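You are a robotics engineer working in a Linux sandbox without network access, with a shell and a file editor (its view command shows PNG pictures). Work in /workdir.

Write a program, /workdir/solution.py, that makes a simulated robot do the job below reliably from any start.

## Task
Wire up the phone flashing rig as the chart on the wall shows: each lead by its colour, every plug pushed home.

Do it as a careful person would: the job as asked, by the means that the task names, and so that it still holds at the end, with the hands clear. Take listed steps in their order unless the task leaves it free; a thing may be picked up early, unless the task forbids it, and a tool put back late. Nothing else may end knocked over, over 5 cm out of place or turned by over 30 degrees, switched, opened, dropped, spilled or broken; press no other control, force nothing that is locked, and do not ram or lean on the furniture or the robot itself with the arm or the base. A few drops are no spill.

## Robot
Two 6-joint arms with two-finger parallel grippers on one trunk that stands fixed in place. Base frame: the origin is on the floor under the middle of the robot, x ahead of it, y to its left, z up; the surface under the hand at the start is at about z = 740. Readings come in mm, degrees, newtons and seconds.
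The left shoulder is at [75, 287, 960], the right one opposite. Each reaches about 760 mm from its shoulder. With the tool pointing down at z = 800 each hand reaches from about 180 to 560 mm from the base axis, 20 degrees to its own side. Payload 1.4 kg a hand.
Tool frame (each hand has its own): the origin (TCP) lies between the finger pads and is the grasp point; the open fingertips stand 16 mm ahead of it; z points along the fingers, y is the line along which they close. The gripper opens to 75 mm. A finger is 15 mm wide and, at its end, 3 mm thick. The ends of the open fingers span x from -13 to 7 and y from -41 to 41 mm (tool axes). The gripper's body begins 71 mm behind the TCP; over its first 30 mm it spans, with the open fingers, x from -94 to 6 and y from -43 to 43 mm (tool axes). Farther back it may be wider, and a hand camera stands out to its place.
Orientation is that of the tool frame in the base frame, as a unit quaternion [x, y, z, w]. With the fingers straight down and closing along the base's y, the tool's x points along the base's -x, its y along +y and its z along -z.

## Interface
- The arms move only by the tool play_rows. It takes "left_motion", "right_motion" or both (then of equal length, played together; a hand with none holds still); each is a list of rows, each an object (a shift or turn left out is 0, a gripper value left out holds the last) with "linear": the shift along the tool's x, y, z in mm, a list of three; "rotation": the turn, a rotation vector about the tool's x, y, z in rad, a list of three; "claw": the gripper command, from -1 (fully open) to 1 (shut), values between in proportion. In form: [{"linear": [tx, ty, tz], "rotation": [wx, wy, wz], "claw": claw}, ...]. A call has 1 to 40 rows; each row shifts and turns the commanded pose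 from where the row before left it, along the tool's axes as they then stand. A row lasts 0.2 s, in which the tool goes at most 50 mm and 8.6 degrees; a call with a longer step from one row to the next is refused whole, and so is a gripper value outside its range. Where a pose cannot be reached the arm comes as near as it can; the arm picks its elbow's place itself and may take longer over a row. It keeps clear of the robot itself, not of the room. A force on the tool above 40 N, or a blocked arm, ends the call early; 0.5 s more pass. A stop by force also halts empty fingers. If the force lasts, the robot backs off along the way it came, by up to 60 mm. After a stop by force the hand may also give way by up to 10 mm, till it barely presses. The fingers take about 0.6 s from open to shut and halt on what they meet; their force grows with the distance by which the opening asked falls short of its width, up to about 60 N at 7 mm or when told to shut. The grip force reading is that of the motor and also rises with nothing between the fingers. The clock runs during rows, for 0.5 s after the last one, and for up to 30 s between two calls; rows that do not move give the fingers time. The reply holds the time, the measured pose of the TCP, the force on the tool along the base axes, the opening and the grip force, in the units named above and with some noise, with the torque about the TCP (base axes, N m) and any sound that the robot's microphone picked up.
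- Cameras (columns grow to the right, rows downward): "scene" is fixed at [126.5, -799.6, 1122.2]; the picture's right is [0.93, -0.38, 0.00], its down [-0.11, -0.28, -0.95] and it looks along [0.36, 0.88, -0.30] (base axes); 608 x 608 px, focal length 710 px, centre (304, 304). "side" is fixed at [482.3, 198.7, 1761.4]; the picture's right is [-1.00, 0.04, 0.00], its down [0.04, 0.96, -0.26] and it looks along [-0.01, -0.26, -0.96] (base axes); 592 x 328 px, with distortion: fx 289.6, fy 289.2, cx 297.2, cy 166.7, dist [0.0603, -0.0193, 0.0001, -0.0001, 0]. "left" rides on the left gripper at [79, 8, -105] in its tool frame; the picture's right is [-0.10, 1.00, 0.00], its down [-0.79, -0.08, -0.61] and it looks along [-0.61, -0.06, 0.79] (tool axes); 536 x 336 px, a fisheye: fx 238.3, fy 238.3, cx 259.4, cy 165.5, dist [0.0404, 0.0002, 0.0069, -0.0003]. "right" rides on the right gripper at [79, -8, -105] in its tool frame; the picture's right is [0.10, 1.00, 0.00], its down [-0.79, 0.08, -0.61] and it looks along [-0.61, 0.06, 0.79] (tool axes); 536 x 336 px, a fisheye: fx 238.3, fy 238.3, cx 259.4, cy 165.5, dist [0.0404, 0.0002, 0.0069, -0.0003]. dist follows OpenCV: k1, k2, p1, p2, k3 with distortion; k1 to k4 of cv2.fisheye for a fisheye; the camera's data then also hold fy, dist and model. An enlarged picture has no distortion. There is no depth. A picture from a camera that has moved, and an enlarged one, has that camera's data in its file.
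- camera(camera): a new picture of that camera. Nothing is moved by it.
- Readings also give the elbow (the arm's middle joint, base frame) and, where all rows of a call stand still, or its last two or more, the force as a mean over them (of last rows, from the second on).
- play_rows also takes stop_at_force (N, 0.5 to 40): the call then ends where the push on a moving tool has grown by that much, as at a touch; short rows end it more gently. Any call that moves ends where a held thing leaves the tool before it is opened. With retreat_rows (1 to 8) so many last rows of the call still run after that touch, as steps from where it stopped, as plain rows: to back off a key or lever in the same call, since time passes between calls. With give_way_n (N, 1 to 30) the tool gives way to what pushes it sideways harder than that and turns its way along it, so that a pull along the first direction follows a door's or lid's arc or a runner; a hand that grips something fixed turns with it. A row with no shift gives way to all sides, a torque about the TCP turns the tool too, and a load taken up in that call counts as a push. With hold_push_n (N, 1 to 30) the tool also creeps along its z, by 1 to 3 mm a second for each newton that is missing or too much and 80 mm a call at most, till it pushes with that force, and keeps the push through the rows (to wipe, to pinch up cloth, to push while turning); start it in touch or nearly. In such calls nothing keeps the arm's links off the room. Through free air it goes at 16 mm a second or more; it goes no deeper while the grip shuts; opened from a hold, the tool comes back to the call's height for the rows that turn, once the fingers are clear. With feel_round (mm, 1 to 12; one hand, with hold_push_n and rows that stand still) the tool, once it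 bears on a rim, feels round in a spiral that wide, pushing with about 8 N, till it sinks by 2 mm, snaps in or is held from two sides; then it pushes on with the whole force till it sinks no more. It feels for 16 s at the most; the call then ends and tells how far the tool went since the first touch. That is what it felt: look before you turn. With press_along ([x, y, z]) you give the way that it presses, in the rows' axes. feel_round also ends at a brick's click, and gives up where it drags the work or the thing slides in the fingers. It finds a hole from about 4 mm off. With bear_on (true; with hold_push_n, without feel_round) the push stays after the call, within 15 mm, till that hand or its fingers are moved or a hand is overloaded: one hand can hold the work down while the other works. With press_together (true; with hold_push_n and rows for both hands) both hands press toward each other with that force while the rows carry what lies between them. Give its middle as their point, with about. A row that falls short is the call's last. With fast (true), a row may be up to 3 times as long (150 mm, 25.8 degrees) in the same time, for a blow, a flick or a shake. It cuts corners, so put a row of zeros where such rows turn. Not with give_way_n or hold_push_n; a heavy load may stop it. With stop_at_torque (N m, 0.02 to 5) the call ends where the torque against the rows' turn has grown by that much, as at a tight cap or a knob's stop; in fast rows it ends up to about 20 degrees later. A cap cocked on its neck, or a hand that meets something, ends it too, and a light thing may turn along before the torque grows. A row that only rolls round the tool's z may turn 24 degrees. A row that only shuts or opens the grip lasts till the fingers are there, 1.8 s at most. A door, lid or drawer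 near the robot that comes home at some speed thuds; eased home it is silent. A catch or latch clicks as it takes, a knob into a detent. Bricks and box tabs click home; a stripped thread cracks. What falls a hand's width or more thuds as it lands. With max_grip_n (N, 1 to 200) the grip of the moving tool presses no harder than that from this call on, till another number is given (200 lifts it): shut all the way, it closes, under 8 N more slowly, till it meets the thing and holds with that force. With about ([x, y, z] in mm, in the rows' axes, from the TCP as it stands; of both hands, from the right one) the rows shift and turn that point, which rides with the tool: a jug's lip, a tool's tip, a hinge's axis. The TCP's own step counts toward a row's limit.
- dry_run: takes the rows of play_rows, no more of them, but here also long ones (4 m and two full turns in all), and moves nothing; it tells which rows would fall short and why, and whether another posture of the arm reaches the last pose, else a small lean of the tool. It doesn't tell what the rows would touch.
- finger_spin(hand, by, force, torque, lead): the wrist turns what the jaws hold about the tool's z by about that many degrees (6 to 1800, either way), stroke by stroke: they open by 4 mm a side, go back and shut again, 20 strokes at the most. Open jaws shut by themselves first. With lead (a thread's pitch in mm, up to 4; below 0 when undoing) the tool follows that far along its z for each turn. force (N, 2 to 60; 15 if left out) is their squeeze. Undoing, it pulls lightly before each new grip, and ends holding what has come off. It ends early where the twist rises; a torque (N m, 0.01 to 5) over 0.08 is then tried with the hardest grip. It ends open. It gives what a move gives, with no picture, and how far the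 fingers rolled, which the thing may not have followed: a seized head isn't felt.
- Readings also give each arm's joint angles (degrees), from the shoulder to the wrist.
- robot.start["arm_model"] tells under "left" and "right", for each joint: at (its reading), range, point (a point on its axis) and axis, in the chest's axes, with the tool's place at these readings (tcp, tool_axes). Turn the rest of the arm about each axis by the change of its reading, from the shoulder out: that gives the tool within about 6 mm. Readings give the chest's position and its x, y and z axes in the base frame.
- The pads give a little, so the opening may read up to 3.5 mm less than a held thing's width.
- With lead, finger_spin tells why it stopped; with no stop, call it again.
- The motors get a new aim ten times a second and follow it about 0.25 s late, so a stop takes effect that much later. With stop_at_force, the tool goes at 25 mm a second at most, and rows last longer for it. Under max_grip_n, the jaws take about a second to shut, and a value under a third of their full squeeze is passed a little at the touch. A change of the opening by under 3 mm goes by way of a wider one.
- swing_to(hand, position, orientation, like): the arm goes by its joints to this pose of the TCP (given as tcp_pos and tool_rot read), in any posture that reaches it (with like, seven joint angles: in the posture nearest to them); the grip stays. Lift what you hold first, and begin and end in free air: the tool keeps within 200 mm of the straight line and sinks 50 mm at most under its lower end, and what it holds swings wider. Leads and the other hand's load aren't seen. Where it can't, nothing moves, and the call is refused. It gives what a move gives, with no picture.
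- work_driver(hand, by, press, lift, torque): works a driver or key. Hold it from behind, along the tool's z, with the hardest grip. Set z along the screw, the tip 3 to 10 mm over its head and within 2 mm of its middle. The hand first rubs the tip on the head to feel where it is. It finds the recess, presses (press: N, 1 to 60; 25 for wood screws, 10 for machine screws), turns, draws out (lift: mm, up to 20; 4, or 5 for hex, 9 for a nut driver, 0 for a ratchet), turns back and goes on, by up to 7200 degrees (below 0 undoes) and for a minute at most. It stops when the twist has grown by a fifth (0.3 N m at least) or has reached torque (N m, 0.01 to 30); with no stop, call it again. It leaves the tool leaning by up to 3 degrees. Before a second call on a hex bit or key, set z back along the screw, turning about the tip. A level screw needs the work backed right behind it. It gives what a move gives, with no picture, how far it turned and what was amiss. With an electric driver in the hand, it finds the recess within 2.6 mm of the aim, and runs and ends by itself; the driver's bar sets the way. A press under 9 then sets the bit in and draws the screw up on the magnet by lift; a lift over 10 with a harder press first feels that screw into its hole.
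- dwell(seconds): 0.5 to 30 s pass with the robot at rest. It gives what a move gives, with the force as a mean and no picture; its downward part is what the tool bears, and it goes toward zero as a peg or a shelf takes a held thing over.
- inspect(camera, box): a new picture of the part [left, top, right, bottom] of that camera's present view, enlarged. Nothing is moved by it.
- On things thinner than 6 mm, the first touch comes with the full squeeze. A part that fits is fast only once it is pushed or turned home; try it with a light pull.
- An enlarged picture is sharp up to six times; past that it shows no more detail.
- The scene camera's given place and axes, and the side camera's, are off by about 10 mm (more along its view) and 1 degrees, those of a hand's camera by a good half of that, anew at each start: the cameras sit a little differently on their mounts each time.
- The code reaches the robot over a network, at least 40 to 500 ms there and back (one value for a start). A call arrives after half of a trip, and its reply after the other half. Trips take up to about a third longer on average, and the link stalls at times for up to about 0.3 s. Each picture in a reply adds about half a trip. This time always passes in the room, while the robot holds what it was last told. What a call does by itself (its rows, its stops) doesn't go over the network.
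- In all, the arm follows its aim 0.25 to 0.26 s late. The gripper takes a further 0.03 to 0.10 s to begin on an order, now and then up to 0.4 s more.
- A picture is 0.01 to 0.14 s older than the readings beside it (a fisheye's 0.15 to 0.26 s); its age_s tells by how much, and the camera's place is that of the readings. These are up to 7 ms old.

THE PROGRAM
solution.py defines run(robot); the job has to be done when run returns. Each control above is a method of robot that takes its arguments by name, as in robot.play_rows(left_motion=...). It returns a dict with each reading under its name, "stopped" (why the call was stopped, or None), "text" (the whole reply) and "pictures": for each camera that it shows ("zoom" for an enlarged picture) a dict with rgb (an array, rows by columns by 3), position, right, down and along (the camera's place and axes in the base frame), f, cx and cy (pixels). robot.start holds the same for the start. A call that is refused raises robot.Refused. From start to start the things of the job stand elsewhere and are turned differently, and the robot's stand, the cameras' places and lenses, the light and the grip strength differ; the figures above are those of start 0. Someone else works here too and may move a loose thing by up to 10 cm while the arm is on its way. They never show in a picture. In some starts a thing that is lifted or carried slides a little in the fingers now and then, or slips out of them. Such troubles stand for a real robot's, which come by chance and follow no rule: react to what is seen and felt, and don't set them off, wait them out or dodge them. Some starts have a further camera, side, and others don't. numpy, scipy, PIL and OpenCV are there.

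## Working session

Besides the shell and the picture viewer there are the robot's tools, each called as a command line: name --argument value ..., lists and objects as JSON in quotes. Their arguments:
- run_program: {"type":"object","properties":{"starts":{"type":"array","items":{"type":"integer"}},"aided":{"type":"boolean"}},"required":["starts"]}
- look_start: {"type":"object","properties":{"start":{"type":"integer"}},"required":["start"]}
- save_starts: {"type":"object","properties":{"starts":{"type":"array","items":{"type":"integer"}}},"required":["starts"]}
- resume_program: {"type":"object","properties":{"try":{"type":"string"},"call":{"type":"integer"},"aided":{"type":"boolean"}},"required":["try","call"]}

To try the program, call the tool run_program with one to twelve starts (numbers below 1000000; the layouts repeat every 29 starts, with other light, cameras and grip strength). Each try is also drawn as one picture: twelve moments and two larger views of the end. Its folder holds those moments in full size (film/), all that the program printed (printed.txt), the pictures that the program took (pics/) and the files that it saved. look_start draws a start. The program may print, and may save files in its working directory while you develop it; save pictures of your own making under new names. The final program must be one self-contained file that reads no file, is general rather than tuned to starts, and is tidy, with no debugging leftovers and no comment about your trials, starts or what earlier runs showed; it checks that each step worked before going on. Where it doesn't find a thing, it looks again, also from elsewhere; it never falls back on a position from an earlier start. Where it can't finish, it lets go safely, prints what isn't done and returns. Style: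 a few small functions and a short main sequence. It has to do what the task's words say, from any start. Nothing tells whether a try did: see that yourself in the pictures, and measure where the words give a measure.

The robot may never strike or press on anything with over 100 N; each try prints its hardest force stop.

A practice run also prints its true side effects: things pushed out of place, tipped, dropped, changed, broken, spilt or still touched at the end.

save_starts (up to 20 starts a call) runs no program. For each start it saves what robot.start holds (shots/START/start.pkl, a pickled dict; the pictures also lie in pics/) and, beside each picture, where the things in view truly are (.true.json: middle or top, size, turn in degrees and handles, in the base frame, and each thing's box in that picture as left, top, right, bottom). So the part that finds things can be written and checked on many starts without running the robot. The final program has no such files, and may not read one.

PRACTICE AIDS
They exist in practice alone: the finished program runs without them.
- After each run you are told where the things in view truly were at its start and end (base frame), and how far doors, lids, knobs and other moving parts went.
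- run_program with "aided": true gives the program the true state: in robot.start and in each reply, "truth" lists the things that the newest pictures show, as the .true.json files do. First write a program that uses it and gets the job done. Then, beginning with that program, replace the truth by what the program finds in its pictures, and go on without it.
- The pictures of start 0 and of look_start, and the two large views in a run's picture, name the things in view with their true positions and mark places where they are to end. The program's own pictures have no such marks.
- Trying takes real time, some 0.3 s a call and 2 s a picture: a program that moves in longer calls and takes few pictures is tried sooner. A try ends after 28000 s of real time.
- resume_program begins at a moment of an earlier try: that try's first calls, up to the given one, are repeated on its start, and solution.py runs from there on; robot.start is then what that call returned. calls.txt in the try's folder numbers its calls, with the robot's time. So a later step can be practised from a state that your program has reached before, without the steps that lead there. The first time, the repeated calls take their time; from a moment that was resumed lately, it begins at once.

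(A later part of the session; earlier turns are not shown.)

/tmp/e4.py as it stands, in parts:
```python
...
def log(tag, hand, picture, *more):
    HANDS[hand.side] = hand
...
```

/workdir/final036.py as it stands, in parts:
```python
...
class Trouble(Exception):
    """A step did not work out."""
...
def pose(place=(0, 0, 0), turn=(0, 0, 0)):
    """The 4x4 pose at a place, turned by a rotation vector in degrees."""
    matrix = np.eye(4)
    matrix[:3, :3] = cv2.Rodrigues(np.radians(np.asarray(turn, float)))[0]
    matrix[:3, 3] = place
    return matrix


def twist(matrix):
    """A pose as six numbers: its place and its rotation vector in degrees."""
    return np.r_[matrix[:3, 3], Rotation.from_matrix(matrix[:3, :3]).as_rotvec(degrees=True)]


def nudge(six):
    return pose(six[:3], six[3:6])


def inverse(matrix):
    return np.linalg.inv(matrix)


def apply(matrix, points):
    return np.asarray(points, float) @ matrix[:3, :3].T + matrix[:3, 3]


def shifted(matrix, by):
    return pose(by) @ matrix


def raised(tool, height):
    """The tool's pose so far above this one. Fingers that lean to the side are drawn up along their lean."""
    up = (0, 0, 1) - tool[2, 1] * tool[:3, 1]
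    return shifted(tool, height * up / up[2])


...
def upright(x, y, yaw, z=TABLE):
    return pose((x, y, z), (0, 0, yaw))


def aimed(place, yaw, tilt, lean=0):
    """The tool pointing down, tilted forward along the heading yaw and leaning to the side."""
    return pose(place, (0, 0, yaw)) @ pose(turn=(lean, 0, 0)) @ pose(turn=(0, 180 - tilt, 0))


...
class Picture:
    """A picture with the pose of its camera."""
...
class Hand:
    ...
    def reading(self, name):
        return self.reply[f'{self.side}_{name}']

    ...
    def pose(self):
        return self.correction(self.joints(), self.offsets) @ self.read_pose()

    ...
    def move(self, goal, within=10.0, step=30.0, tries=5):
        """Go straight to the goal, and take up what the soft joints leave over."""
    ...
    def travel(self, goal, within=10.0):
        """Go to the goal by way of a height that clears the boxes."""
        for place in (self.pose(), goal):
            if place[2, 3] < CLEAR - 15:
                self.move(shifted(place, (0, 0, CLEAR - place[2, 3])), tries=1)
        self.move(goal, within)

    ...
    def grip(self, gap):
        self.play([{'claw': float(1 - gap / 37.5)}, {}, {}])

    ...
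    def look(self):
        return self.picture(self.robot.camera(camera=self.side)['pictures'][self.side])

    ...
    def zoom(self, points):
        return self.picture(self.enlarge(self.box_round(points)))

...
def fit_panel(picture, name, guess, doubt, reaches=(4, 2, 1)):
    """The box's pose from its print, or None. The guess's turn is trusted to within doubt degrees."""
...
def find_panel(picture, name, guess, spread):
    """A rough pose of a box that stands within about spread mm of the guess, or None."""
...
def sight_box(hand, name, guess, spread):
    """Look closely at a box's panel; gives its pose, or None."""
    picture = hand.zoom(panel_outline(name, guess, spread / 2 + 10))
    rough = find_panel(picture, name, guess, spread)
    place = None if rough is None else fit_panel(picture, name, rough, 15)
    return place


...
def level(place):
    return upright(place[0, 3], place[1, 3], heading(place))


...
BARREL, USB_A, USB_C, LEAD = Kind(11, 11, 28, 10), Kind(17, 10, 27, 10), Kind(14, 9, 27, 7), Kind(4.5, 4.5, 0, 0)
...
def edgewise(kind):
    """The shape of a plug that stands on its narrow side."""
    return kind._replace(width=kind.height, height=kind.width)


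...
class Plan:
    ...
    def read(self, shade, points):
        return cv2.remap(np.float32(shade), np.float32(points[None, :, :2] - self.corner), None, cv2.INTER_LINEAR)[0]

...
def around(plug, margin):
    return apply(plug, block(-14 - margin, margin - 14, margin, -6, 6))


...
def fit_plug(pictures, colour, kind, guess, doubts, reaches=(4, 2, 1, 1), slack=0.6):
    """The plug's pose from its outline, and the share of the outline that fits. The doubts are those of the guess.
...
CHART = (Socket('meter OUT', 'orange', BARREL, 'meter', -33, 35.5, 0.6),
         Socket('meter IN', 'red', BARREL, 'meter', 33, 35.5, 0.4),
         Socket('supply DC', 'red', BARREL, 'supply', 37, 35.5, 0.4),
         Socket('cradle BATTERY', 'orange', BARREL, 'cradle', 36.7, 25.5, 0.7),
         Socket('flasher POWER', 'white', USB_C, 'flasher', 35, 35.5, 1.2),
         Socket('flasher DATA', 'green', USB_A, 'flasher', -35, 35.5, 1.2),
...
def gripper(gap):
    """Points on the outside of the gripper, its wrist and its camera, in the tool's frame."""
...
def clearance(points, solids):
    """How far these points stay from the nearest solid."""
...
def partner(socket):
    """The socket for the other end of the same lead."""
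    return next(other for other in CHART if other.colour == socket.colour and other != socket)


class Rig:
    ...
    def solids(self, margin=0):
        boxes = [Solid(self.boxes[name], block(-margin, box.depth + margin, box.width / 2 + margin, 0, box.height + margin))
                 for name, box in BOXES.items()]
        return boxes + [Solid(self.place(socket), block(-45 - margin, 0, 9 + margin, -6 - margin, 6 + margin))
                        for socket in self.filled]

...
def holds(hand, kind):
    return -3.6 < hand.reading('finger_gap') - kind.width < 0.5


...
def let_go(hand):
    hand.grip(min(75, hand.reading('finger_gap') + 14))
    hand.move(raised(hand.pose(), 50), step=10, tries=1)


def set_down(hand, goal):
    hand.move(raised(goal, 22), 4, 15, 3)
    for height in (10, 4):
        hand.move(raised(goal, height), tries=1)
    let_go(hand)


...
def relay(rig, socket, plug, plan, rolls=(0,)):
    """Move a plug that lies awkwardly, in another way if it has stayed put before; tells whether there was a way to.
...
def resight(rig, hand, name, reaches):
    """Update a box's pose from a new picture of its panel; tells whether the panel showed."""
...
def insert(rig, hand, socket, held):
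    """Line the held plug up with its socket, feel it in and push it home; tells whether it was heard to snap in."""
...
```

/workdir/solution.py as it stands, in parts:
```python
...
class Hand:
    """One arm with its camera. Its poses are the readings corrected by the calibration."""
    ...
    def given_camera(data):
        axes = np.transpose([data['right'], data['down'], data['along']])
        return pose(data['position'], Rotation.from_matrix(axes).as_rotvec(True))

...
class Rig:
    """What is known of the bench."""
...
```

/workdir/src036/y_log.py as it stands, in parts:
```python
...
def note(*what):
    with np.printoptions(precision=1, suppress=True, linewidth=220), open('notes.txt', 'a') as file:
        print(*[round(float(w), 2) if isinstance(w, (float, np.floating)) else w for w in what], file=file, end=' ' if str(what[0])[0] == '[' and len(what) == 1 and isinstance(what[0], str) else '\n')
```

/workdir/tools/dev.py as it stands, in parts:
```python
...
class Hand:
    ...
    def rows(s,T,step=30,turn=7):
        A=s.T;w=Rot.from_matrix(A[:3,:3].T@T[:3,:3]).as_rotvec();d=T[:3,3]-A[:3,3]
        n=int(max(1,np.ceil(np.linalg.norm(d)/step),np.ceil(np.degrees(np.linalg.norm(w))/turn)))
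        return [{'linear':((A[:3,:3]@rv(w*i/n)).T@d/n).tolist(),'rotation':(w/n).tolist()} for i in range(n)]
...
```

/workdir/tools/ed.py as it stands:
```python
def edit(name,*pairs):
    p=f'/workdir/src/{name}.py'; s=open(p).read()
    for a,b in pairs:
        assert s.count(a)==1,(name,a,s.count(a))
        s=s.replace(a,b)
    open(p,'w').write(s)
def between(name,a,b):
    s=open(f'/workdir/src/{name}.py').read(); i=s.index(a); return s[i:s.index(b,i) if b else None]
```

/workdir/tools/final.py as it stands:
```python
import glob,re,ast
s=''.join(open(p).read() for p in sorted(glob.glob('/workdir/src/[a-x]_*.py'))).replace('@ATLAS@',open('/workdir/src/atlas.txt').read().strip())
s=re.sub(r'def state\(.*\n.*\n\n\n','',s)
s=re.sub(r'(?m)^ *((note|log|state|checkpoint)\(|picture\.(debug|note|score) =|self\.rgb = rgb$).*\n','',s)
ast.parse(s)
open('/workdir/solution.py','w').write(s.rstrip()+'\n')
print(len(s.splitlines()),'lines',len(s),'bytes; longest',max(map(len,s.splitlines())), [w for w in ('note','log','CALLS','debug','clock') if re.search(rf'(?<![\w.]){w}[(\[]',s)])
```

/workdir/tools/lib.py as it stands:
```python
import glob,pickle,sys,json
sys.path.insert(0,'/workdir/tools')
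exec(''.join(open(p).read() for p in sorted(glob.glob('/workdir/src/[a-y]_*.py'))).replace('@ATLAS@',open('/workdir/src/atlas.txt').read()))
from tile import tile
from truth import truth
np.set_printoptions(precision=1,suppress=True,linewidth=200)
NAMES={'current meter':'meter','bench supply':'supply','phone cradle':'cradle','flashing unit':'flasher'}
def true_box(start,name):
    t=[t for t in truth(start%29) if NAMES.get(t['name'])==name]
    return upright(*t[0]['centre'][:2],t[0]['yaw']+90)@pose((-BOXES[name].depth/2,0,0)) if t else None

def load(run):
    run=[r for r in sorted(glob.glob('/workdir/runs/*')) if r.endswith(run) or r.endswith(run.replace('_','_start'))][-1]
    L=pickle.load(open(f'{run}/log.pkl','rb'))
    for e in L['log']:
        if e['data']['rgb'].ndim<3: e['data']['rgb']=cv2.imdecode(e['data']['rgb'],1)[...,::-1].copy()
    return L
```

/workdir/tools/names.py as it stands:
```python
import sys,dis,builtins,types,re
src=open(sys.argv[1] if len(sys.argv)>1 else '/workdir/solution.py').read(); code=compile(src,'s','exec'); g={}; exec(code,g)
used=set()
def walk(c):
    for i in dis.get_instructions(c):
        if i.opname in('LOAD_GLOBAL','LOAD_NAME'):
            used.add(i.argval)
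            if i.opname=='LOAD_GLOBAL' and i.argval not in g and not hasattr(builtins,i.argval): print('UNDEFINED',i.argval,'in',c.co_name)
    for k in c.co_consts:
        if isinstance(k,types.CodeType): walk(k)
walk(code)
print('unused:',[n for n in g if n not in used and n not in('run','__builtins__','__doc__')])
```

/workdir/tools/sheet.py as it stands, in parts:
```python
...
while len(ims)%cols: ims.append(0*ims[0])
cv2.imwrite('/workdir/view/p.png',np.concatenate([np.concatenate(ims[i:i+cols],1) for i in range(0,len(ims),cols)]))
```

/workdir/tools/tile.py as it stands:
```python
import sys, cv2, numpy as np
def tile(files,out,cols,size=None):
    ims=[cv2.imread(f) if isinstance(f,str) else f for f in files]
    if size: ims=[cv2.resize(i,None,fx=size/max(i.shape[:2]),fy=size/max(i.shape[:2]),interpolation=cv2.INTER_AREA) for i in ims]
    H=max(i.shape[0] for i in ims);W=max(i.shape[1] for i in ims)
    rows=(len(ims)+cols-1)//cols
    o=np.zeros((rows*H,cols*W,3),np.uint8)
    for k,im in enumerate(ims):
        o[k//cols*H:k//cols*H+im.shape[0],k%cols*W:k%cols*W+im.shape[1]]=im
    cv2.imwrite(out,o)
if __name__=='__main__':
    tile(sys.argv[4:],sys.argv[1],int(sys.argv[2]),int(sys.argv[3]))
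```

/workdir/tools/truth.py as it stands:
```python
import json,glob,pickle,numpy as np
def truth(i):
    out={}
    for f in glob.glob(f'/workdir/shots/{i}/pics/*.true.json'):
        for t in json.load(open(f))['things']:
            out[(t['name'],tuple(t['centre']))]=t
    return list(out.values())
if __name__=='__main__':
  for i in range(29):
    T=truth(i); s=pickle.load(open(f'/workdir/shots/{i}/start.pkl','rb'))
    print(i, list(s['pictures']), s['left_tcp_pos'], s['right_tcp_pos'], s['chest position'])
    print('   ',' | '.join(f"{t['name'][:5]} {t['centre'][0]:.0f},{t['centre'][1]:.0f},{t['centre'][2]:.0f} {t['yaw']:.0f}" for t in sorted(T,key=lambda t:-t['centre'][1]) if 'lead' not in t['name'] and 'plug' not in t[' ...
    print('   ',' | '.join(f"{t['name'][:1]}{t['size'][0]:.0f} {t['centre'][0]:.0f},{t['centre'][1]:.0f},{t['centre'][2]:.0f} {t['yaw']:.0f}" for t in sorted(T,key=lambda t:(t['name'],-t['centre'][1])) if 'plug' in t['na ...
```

```bash
cd /workdir && cat tools/ed.py && cat > /tmp/e1.py <<'EOF'
import sys; sys.path.insert(0,'/workdir/tools')
from ed import edit
edit('c_face',
 ("good.sum() >= max(8, 0.6 * len(points)) and", "good.sum() >= max(0.2 * len(corners), 0.6 * len(points)) and"),
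 ('''"""A rough pose of a box that stands within about spread mm of the guess, or None."""''', '''"""The best match for a box that stands within about spread mm of the guess, and its rough pose."""'''),
 ("    return place if score > 0.45 else None\n", "    return score, place\n"))
edit('d_calib',
 ("""    rough = find_panel(picture, name, guess, spread)
    place = None if rough is None else fit_panel(picture, name, rough, 15)
""", """    place = fit_panel(picture, name, find_panel(picture, name, guess, spread)[1], 15)
"""),
 ("""        place = find_panel(hand.look(), name, upright(500, y + aside, 0), 130)
        if place is not None:
""", """        score, place = find_panel(hand.look(), name, upright(500, y + aside, 0), 130)
        if score > 0.45:
"""))
edit('i_insert',
 ('''def track_box(rig, hand, name):
    """Make sure from a safe height where the box stands, as someone may have moved it."""
    if resight(rig, hand, name, (12, 4, 2)):
        return
    for back in (0, 90):
        hand.move(shifted(hand.pose(), (-back, 0, 0)), step=12, tries=1)
        rough = find_panel(hand.look(), name, level(rig.boxes[name]), 110)
        place = None if rough is None else sight_box(hand, name, level(rough), 36)
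        note('refound', None if place is None else twist(inverse(rig.boxes[name]) @ place))
        if place is not None:
            rig.boxes[name] = level(place)
            return
''','''def box_guesses(hand, name, last):
    """Where a box that has moved may stand: near its last place, else where wide pictures suggest."""
    yield last
    for back in (0, 90):
        hand.move(shifted(hand.pose(), (-back, 0, 0)), step=12, tries=1)
        yield level(find_panel(hand.look(), name, last, 110)[1])


def track_box(rig, hand, name):
    """Make sure from a safe height where the box stands, as it may have been moved."""
    if resight(rig, hand, name, (12, 4, 2)):
        return
    for guess in box_guesses(hand, name, level(rig.boxes[name])):
        place = sight_box(hand, name, guess, 36)
        note('refound', None if place is None else twist(inverse(rig.boxes[name]) @ place))
        if place is not None:
            rig.boxes[name] = level(place)
            resight(rig, hand, name, (12, 4, 2))
            return
'''),
 ('''def seen_seated(rig, hand, socket):
    """The pose of the plug in the socket's frame, as seen from two sides, or None if none shows there."""
    pictures = []
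    for yaw in (25, -25, 0):
        if len(pictures) < 2:
            views = [rig.place(socket) @ aimed((-35 - back, 0, 75 + back), yaw, 35) for back in range(0, 50, 8)]
            hand.travel(max(views, key=lambda view: min(18, clearance(apply(view, gripper(75)), rig.solids()))), 6)
            if hand.reading('finger_gap') < 70:
                hand.grip(75)
            track_box(rig, hand, socket.box)
            if resight(rig, hand, socket.box, (2, 1)):
                picture = hand.zoom(around(rig.place(socket), 24))
                log('seat', hand, picture, socket, rig.place(socket))
                pictures.append(Picture(picture.data, inverse(rig.place(socket)) @ picture.pose))
    if not pictures:
        raise Trouble('the socket cannot be seen')
    plug, share = fit_plug(pictures, socket.colour, socket.kind, pose(), (12, 6, 6, 40, 20, 20), (8, 4, 2, 1, 1), 0.8)
    note('seat', socket.label, twist(plug), share, 'proud', -plug[0, 3] - socket.gap)
    return plug if share > 0.55 else None
''','''def socket_pictures(rig, hand, socket):
    """Close pictures of a socket from up to three sides, in its own frame."""
    for yaw in (25, -25, 0):
        views = [rig.place(socket) @ aimed((-35 - back, 0, 75 + back), yaw, 35) for back in range(0, 50, 8)]
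        hand.travel(max(views, key=lambda view: min(18, clearance(apply(view, gripper(75)), rig.solids()))), 6)
        if hand.reading('finger_gap') < 70:
            hand.grip(75)
        track_box(rig, hand, socket.box)
        if resight(rig, hand, socket.box, (2, 1)):
            picture = hand.zoom(around(rig.place(socket), 24))
            log('seat', hand, picture, socket, rig.place(socket))
            yield Picture(picture.data, inverse(rig.place(socket)) @ picture.pose)


def fit_seated(pictures, socket):
    plug, share = fit_plug(pictures, socket.colour, socket.kind, pose(), (12, 6, 6, 40, 20, 20), (8, 4, 2, 1, 1), 0.8)
    note('seat', socket.label, twist(plug), share, 'proud', -plug[0, 3] - socket.gap)
    return plug if share > 0.55 else None


def seen_seated(rig, hand, socket):
    """The pose of the plug in the socket's frame, from two views that show it, or None if none does."""
    pictures, bare = [], []
    for picture in socket_pictures(rig, hand, socket):
        (bare if fit_seated([picture], socket) is None else pictures).append(picture)
        if len(pictures) == 2:
            break
    if not pictures + bare:
        raise Trouble('the socket cannot be seen')
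    return fit_seated(pictures, socket) if pictures else None
'''))
edit('f_plan',
 ("        self.moved = []  # where plugs lay that had to be moved\n",
  "        self.moved = []  # where plugs lay that had to be moved\n        self.twisted = set()  # the sockets whose plug has stood on its narrow side\n"))
edit('h_take',
 ('''    The smallest plug is kept away from its lead's other end, as a tightly bent lead twists it onto its side."""''',
  '''    A tightly bent lead twists a plug onto its side, so a small or a twisted one is kept away from its lead's other end."""'''),
 ("room = 370 * (socket.kind == USB_C and partner(socket) in rig.filled)",
  "room = 370 * ((socket.kind == USB_C or socket in rig.twisted) and partner(socket) in rig.filled)"),
 ('''    """Take a plug or a lead at this place and put it down at the end."""''',
  '''    """Take a plug or a lead at this place and put it down at the end.
    Fingers that have lost the plug let go at once, as they might drag another lead along."""'''),
 ('''    goal = end @ inverse(place) @ hand.pose()
    hand.move(raised(hand.pose(), 20), step=8, tries=1)
    set_down(hand, goal)
''','''    start, goal = hand.pose(), end @ inverse(place) @ hand.pose()
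    for part in (0, 0.25, 0.5, 0.75):
        hand.move(raised(start @ nudge(part * twist(inverse(start) @ goal)), 20), step=15 if part else 8, tries=1)
        if kind != LEAD and hand.reading('finger_gap') < kind.height - 1.8:
            let_go(hand)
            return
    set_down(hand, goal)
'''))
edit('i_insert',
 ('''        on_edge, twisted = holds(hand, edgewise(socket.kind)), partner(socket) in rig.filled and failures % 2 == 0
        let_go(hand)
        if on_edge:
            relay(rig, socket, plug, plan, (0,) if twisted else (52, -52))
''','''        on_edge = holds(hand, edgewise(socket.kind))
        let_go(hand)
        if on_edge:
            lay_flat(rig, socket, plug, plan, failures)
'''))
edit('h_take',
 ('''def reach_plug(rig, socket, failures):''','''def lay_flat(rig, socket, plug, plan, failures):
    """Bring a plug off its narrow side: in turn by straightening its lead, and by tipping it one way or the other."""
    rig.twisted.add(socket)
    straighten, roll = partner(socket) in rig.filled and failures % 2 == 0, 52 if failures % 4 < 2 else -52
    relay(rig, socket, plug, plan, (0,) if straighten else (roll, -roll))


def reach_plug(rig, socket, failures):'''))
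EOF
python3 /tmp/e1.py && python3 tools/final.py && python3 tools/names.py; diff final036.py solution.py | head -150; awk 'length>126' solution.py | head -5
cat > /tmp/t8.py <<'EOF'
import sys,time; sys.path.insert(0,'/workdir/tools')
exec(open('/workdir/tools/lib.py').read())
SK={s.label:s for s in CHART}; rows=[]
for run in sorted(glob.glob('/workdir/runs/03[23]*'))[int(sys.argv[1])::2]:
    L=pickle.load(open(run+'/log.pkl','rb'))['log']; E=[e for e in L if e['tag']=='seat']
    for a,b in zip(E[::2],E[1::2]):
        if a['more'][0]!=b['more'][0]: break
        s=SK[a['more'][0]]; P=[]
        for e in (a,b):
            e['data']['rgb']=cv2.imdecode(e['data']['rgb'],1)[...,::-1].copy(); P.append(Picture(e['data'],inverse(e['more'][1])@e['pose']))
        f=[fit_plug(q,s.colour,s.kind,pose(),(12,6,6,40,20,20),(8,4,2,1,1),0.8) for q in ([P[0]],[P[1]],P)]
        rows.append([x[1] for x in f]+[f[0][0][0,3]-f[2][0][0,3],f[1][0][0,3]-f[2][0][0,3]])
        if min(rows[-1][:3])<.68: print(run[-12:],s.label,np.round(rows[-1],2).tolist())
R=np.array(rows); print(len(R),np.median(R,0).round(2).tolist(),R[R[:,2]>.6].std(0).round(2).tolist())
EOF
(OMP_NUM_THREADS=1 timeout 150 python3 /tmp/t8.py 0 > /tmp/o0 & OMP_NUM_THREADS=1 timeout 150 python3 /tmp/t8.py 1 > /tmp/o1; wait); cat /tmp/o0 /tmp/o1
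```

```text
def edit(name,*pairs):
    p=f'/workdir/src/{name}.py'; s=open(p).read()
    for a,b in pairs:
        assert s.count(a)==1,(name,a,s.count(a))
        s=s.replace(a,b)
    open(p,'w').write(s)
def between(name,a,b):
    s=open(f'/workdir/src/{name}.py').read(); i=s.index(a); return s[i:s.index(b,i) if b else None]
1345 lines 67755 bytes; longest 128 []
unused: []
377c377
<     return place if good.sum() >= max(8, 0.6 * len(points)) and np.ptp(points[good, 1]) > 20 else None
---
>     return place if good.sum() >= max(0.2 * len(corners), 0.6 * len(points)) and np.ptp(points[good, 1]) > 20 else None
381c381
<     """A rough pose of a box that stands within about spread mm of the guess, or None."""
---
>     """The best match for a box that stands within about spread mm of the guess, and its rough pose."""
387c387
<     return place if score > 0.45 else None
---
>     return score, place
425,426c425
<     rough = find_panel(picture, name, guess, spread)
<     place = None if rough is None else fit_panel(picture, name, rough, 15)
---
>     place = fit_panel(picture, name, find_panel(picture, name, guess, spread)[1], 15)
469,470c468,469
<         place = find_panel(hand.look(), name, upright(500, y + aside, 0), 130)
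<         if place is not None:
---
>         score, place = find_panel(hand.look(), name, upright(500, y + aside, 0), 130)
>         if score > 0.45:
764a764
>         self.twisted = set()  # the sockets whose plug has stood on its narrow side
959c959
<     The smallest plug is kept away from its lead's other end, as a tightly bent lead twists it onto its side."""
---
>     A tightly bent lead twists a plug onto its side, so a small or a twisted one is kept away from its lead's other end."""
961c961
<     room = 370 * (socket.kind == USB_C and partner(socket) in rig.filled)
---
>     room = 370 * ((socket.kind == USB_C or socket in rig.twisted) and partner(socket) in rig.filled)
1010c1010,1011
<     """Take a plug or a lead at this place and put it down at the end."""
---
>     """Take a plug or a lead at this place and put it down at the end.
>     Fingers that have lost the plug let go at once, as they might drag another lead along."""
1017,1018c1018,1023
<     goal = end @ inverse(place) @ hand.pose()
<     hand.move(raised(hand.pose(), 20), step=8, tries=1)
---
>     start, goal = hand.pose(), end @ inverse(place) @ hand.pose()
>     for part in (0, 0.25, 0.5, 0.75):
>         hand.move(raised(start @ nudge(part * twist(inverse(start) @ goal)), 20), step=15 if part else 8, tries=1)
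>         if kind != LEAD and hand.reading('finger_gap') < kind.height - 1.8:
>             let_go(hand)
>             return
1035a1041,1047
> def lay_flat(rig, socket, plug, plan, failures):
>     """Bring a plug off its narrow side: in turn by straightening its lead, and by tipping it one way or the other."""
>     rig.twisted.add(socket)
>     straighten, roll = partner(socket) in rig.filled and failures % 2 == 0, 52 if failures % 4 < 2 else -52
>     relay(rig, socket, plug, plan, (0,) if straighten else (roll, -roll))
> 
> 
1061a1074,1081
> def box_guesses(hand, name, last):
>     """Where a box that has moved may stand: near its last place, else where wide pictures suggest."""
>     yield last
>     for back in (0, 90):
>         hand.move(shifted(hand.pose(), (-back, 0, 0)), step=12, tries=1)
>         yield level(find_panel(hand.look(), name, last, 110)[1])
> 
> 
1063c1083
<     """Make sure from a safe height where the box stands, as someone may have moved it."""
---
>     """Make sure from a safe height where the box stands, as it may have been moved."""
1066,1069c1086,1087
<     for back in (0, 90):
<         hand.move(shifted(hand.pose(), (-back, 0, 0)), step=12, tries=1)
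<         rough = find_panel(hand.look(), name, level(rig.boxes[name]), 110)
<         place = None if rough is None else sight_box(hand, name, level(rough), 36)
---
>     for guess in box_guesses(hand, name, level(rig.boxes[name])):
>         place = sight_box(hand, name, guess, 36)
1071a1090
>             resight(rig, hand, name, (12, 4, 2))
1204c1223
<         on_edge, twisted = holds(hand, edgewise(socket.kind)), partner(socket) in rig.filled and failures % 2 == 0
---
>         on_edge = holds(hand, edgewise(socket.kind))
1207c1226
<             relay(rig, socket, plug, plan, (0,) if twisted else (52, -52))
---
>             lay_flat(rig, socket, plug, plan, failures)
1221,1223c1240,1241
< def seen_seated(rig, hand, socket):
<     """The pose of the plug in the socket's frame, as seen from two sides, or None if none shows there."""
<     pictures = []
---
> def socket_pictures(rig, hand, socket):
>     """Close pictures of a socket from up to three sides, in its own frame."""
1225,1235c1243,1253
<         if len(pictures) < 2:
<             views = [rig.place(socket) @ aimed((-35 - back, 0, 75 + back), yaw, 35) for back in range(0, 50, 8)]
<             hand.travel(max(views, key=lambda view: min(18, clearance(apply(view, gripper(75)), rig.solids()))), 6)
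<             if hand.reading('finger_gap') < 70:
<                 hand.grip(75)
<             track_box(rig, hand, socket.box)
<             if resight(rig, hand, socket.box, (2, 1)):
<                 picture = hand.zoom(around(rig.place(socket), 24))
<                 pictures.append(Picture(picture.data, inverse(rig.place(socket)) @ picture.pose))
<     if not pictures:
<         raise Trouble('the socket cannot be seen')
---
>         views = [rig.place(socket) @ aimed((-35 - back, 0, 75 + back), yaw, 35) for back in range(0, 50, 8)]
>         hand.travel(max(views, key=lambda view: min(18, clearance(apply(view, gripper(75)), rig.solids()))), 6)
>         if hand.reading('finger_gap') < 70:
>             hand.grip(75)
>         track_box(rig, hand, socket.box)
>         if resight(rig, hand, socket.box, (2, 1)):
>             picture = hand.zoom(around(rig.place(socket), 24))
>             yield Picture(picture.data, inverse(rig.place(socket)) @ picture.pose)
> 
> 
> def fit_seated(pictures, socket):
1237a1256,1267
> 
> 
> def seen_seated(rig, hand, socket):
>     """The pose of the plug in the socket's frame, from two views that show it, or None if none does."""
>     pictures, bare = [], []
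>     for picture in socket_pictures(rig, hand, socket):
>         (bare if fit_seated([picture], socket) is None else pictures).append(picture)
>         if len(pictures) == 2:
>             break
>     if not pictures + bare:
>         raise Trouble('the socket cannot be seen')
>     return fit_seated(pictures, socket) if pictures else None
        values -= np.linalg.lstsq(np.r_[slopes * weights[:, None], prior], np.r_[miss * weights, prior @ values], rcond=None)[0]
            2.5 * (strength(rgb, colour) - strength(wood, colour)) / (wood[..., 0] + 10.0) - 0.25, 0, 1)) for colour in COLOURS}
            scores = np.array([cv2.matchTemplate(window, stencil(kind, yaw, slant), cv2.TM_CCORR) for yaw in range(0, 360, 6)])
    """Let the held plug creep along its socket till it bears, and let up; tells whether it sank, and whether it snapped in."""
032_start103 supply USB [0.12, 0.35, 0.18, 8.23, -2.26]
033_start103 supply DC [0.0, 0.12, 0.0, 0.0, 0.45]
033_start103 flasher DATA [0.0, 0.09, 0.0, 0.0, -1.56]
033_start103 flasher POWER [0.22, 0.35, 0.16, 1.87, 4.27]
033_start110 cradle BATTERY [0.11, 0.2, 0.16, 1.11, -5.48]
033_start110 supply USB [0.81, 0.9, 0.62, -0.07, -4.33]
033_start113 supply USB [0.41, 0.39, 0.41, -1.71, -2.89]
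033_start113 supply USB [0.41, 0.4, 0.32, 0.09, -1.04]
Traceback (most recent call last):
  File "/tmp/t8.py", line 5, in <module>
    L=pickle.load(open(run+'/log.pkl','rb'))['log']; E=[e for e in L if e['tag']=='seat']
                  ~~~~^^^^^^^^^^^^^^^^^^^^^
FileNotFoundError: [Errno 2] No such file or directory: '/workdir/runs/032_start100/log.pkl'
Traceback (most recent call last):
  File "/tmp/t8.py", line 5, in <module>
    L=pickle.load(open(run+'/log.pkl','rb'))['log']; E=[e for e in L if e['tag']=='seat']
                  ~~~~^^^^^^^^^^^^^^^^^^^^^
FileNotFoundError: [Errno 2] No such file or directory: '/workdir/runs/033_start115/log.pkl'
```

```bash
cd /workdir && cat > /tmp/t9.py <<'EOF'
import sys,time; sys.path.insert(0,'/workdir/tools')
exec(open('/workdir/tools/lib.py').read())
ims=[]
for run in ('033_113','033_110','032_103'):
    for e in load(run)['log']:
        if e['tag']=='seat' and e['more'][0]=='supply USB':
            im=cv2.resize(e['data']['rgb'][::-1,::-1,::-1],(230,230),interpolation=cv2.INTER_AREA); cv2.putText(im,f"{run} {e['call']}",(3,14),0,.5,(255,255,0),1); ims.append(im)
while len(ims)%6: ims.append(0*ims[0])
cv2.imwrite('/workdir/view/p.png',np.concatenate([np.concatenate(ims[i:i+6],1) for i in range(0,len(ims),6)]))
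EOF
python3 /tmp/t9.py; grep -h "seat supply USB" runs/033_start113/notes.txt runs/033_start110/notes.txt
```

```text
[211 seat] seat supply USB [-2.1 -2.5 -7.   7.6 18.5 12. ] 0.4 proud 0.56
[229 seat] seat supply USB [-3.6  0.9 -5.6 12.9 16.3 20.6] 0.32 proud 2.1
[261 seat] seat supply USB [-2.6 -0.3  1.1  0.4  2.5  8.3] 0.9 proud 1.06
[267 seat] seat supply USB [-2.8 -0.3  0.7 -1.1 -0.9  6. ] 0.9 proud 1.32
[273 seat] seat supply USB [-2.2 -0.2 -3.1  0.3 11.6 11. ] 0.67 proud 0.68
```

View /workdir/view/p.png

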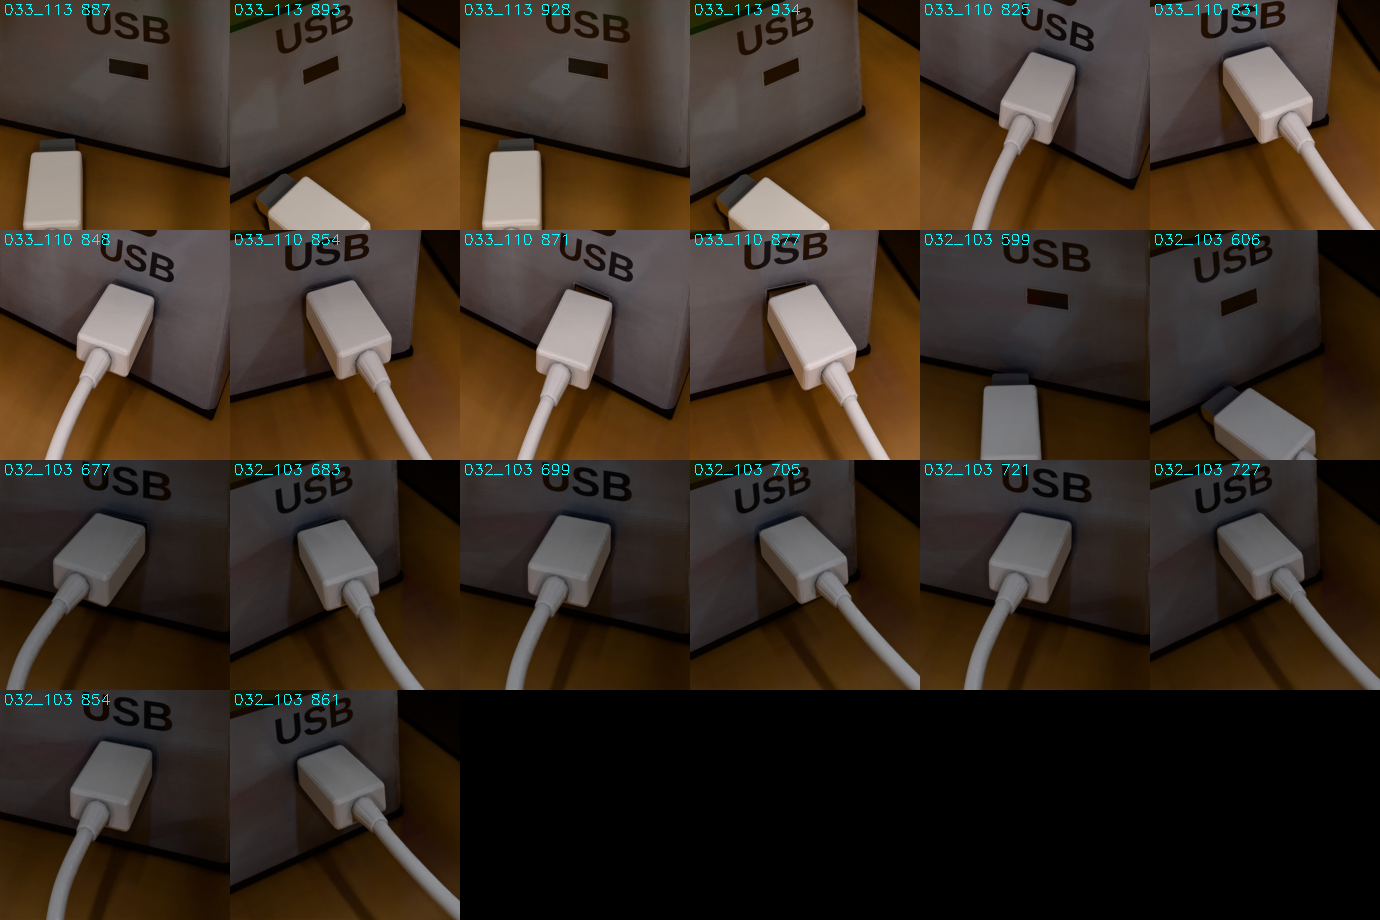

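```bash
cd /workdir && cat > /tmp/e2.py <<'EOF'
import sys; sys.path.insert(0,'/workdir/tools')
from ed import edit,between
edit('i_insert',(between('i_insert','def fit_seated','def reseat'),'''def fit_seated(pictures, socket):
    return fit_plug(pictures, socket.colour, socket.kind, pose(), (12, 6, 6, 40, 20, 20), (8, 4, 2, 1, 1), 0.8)


def seen_seated(rig, hand, socket):
    """The pose of the plug in the socket's frame, from two views that show it, or None if no view does."""
    showing, bare = [], []
    for picture in socket_pictures(rig, hand, socket):
        (showing if fit_seated([picture], socket)[1] > 0.58 else bare).append(picture)
        if len(showing) == 2:
            break
    if not showing + bare:
        raise Trouble('the socket cannot be seen')
    return fit_seated(showing, socket)[0] if showing else None


'''))
EOF
python3 /tmp/e2.py && python3 tools/final.py && python3 tools/names.py && cat > /tmp/t10.py <<'EOF'
import sys,pickle,json,cv2,numpy as np,glob,os
sys.path.insert(0,'/workdir'); import solution as S
P=[S.Picture(*x) for x in pickle.load(open('/tmp/P213.pkl','rb'))]
S.socket_pictures=lambda *a: iter(P)
print(S.twist(S.seen_seated(None,None,S.CHART[5])).round(1), S.seen_seated(None,None,S.CHART[1]))
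f='/workdir/runs/037_start213/pics/525_zoom.png'; d=json.load(open(f[:-4]+'.json')); d['rgb']=cv2.imread(f)[...,::-1].copy(); p=S.Picture(d,S.Hand.given_camera(d))
class H:
    def zoom(s,pts): return p
    def look(s): return p
    def pose(s): return np.eye(4)
    def move(s,*a,**k): print('move')
for start in (S.pose((497,-157,748),(-2.2,-3.6,2.5)),S.pose((483,-161,748),(-2,-3.4,1.8)),S.pose((483,-90,748),(-2,-3.4,1.8))):
    rig=S.Rig([],{'flasher':start}); S.track_box(rig,H(),'flasher'); print(S.twist(rig.boxes['flasher']).round(1))
EOF
python3 /tmp/t10.py; rm -rf __pycache__; cp solution.py final039.py; rm -rf src039; cp -r src src039
```

```text
1344 lines 67708 bytes; longest 128 []
unused: []
[-5.9  0.6  0.5 -1.1  1.9 -5.5] None
[ 505.7 -169.8  748.2   -2.2   -3.6    8.6]
[ 505.7 -169.8  748.2   -2.2   -3.6    8.6]
move
[ 505.7 -169.8  748.2   -2.2   -3.6    8.6]
```

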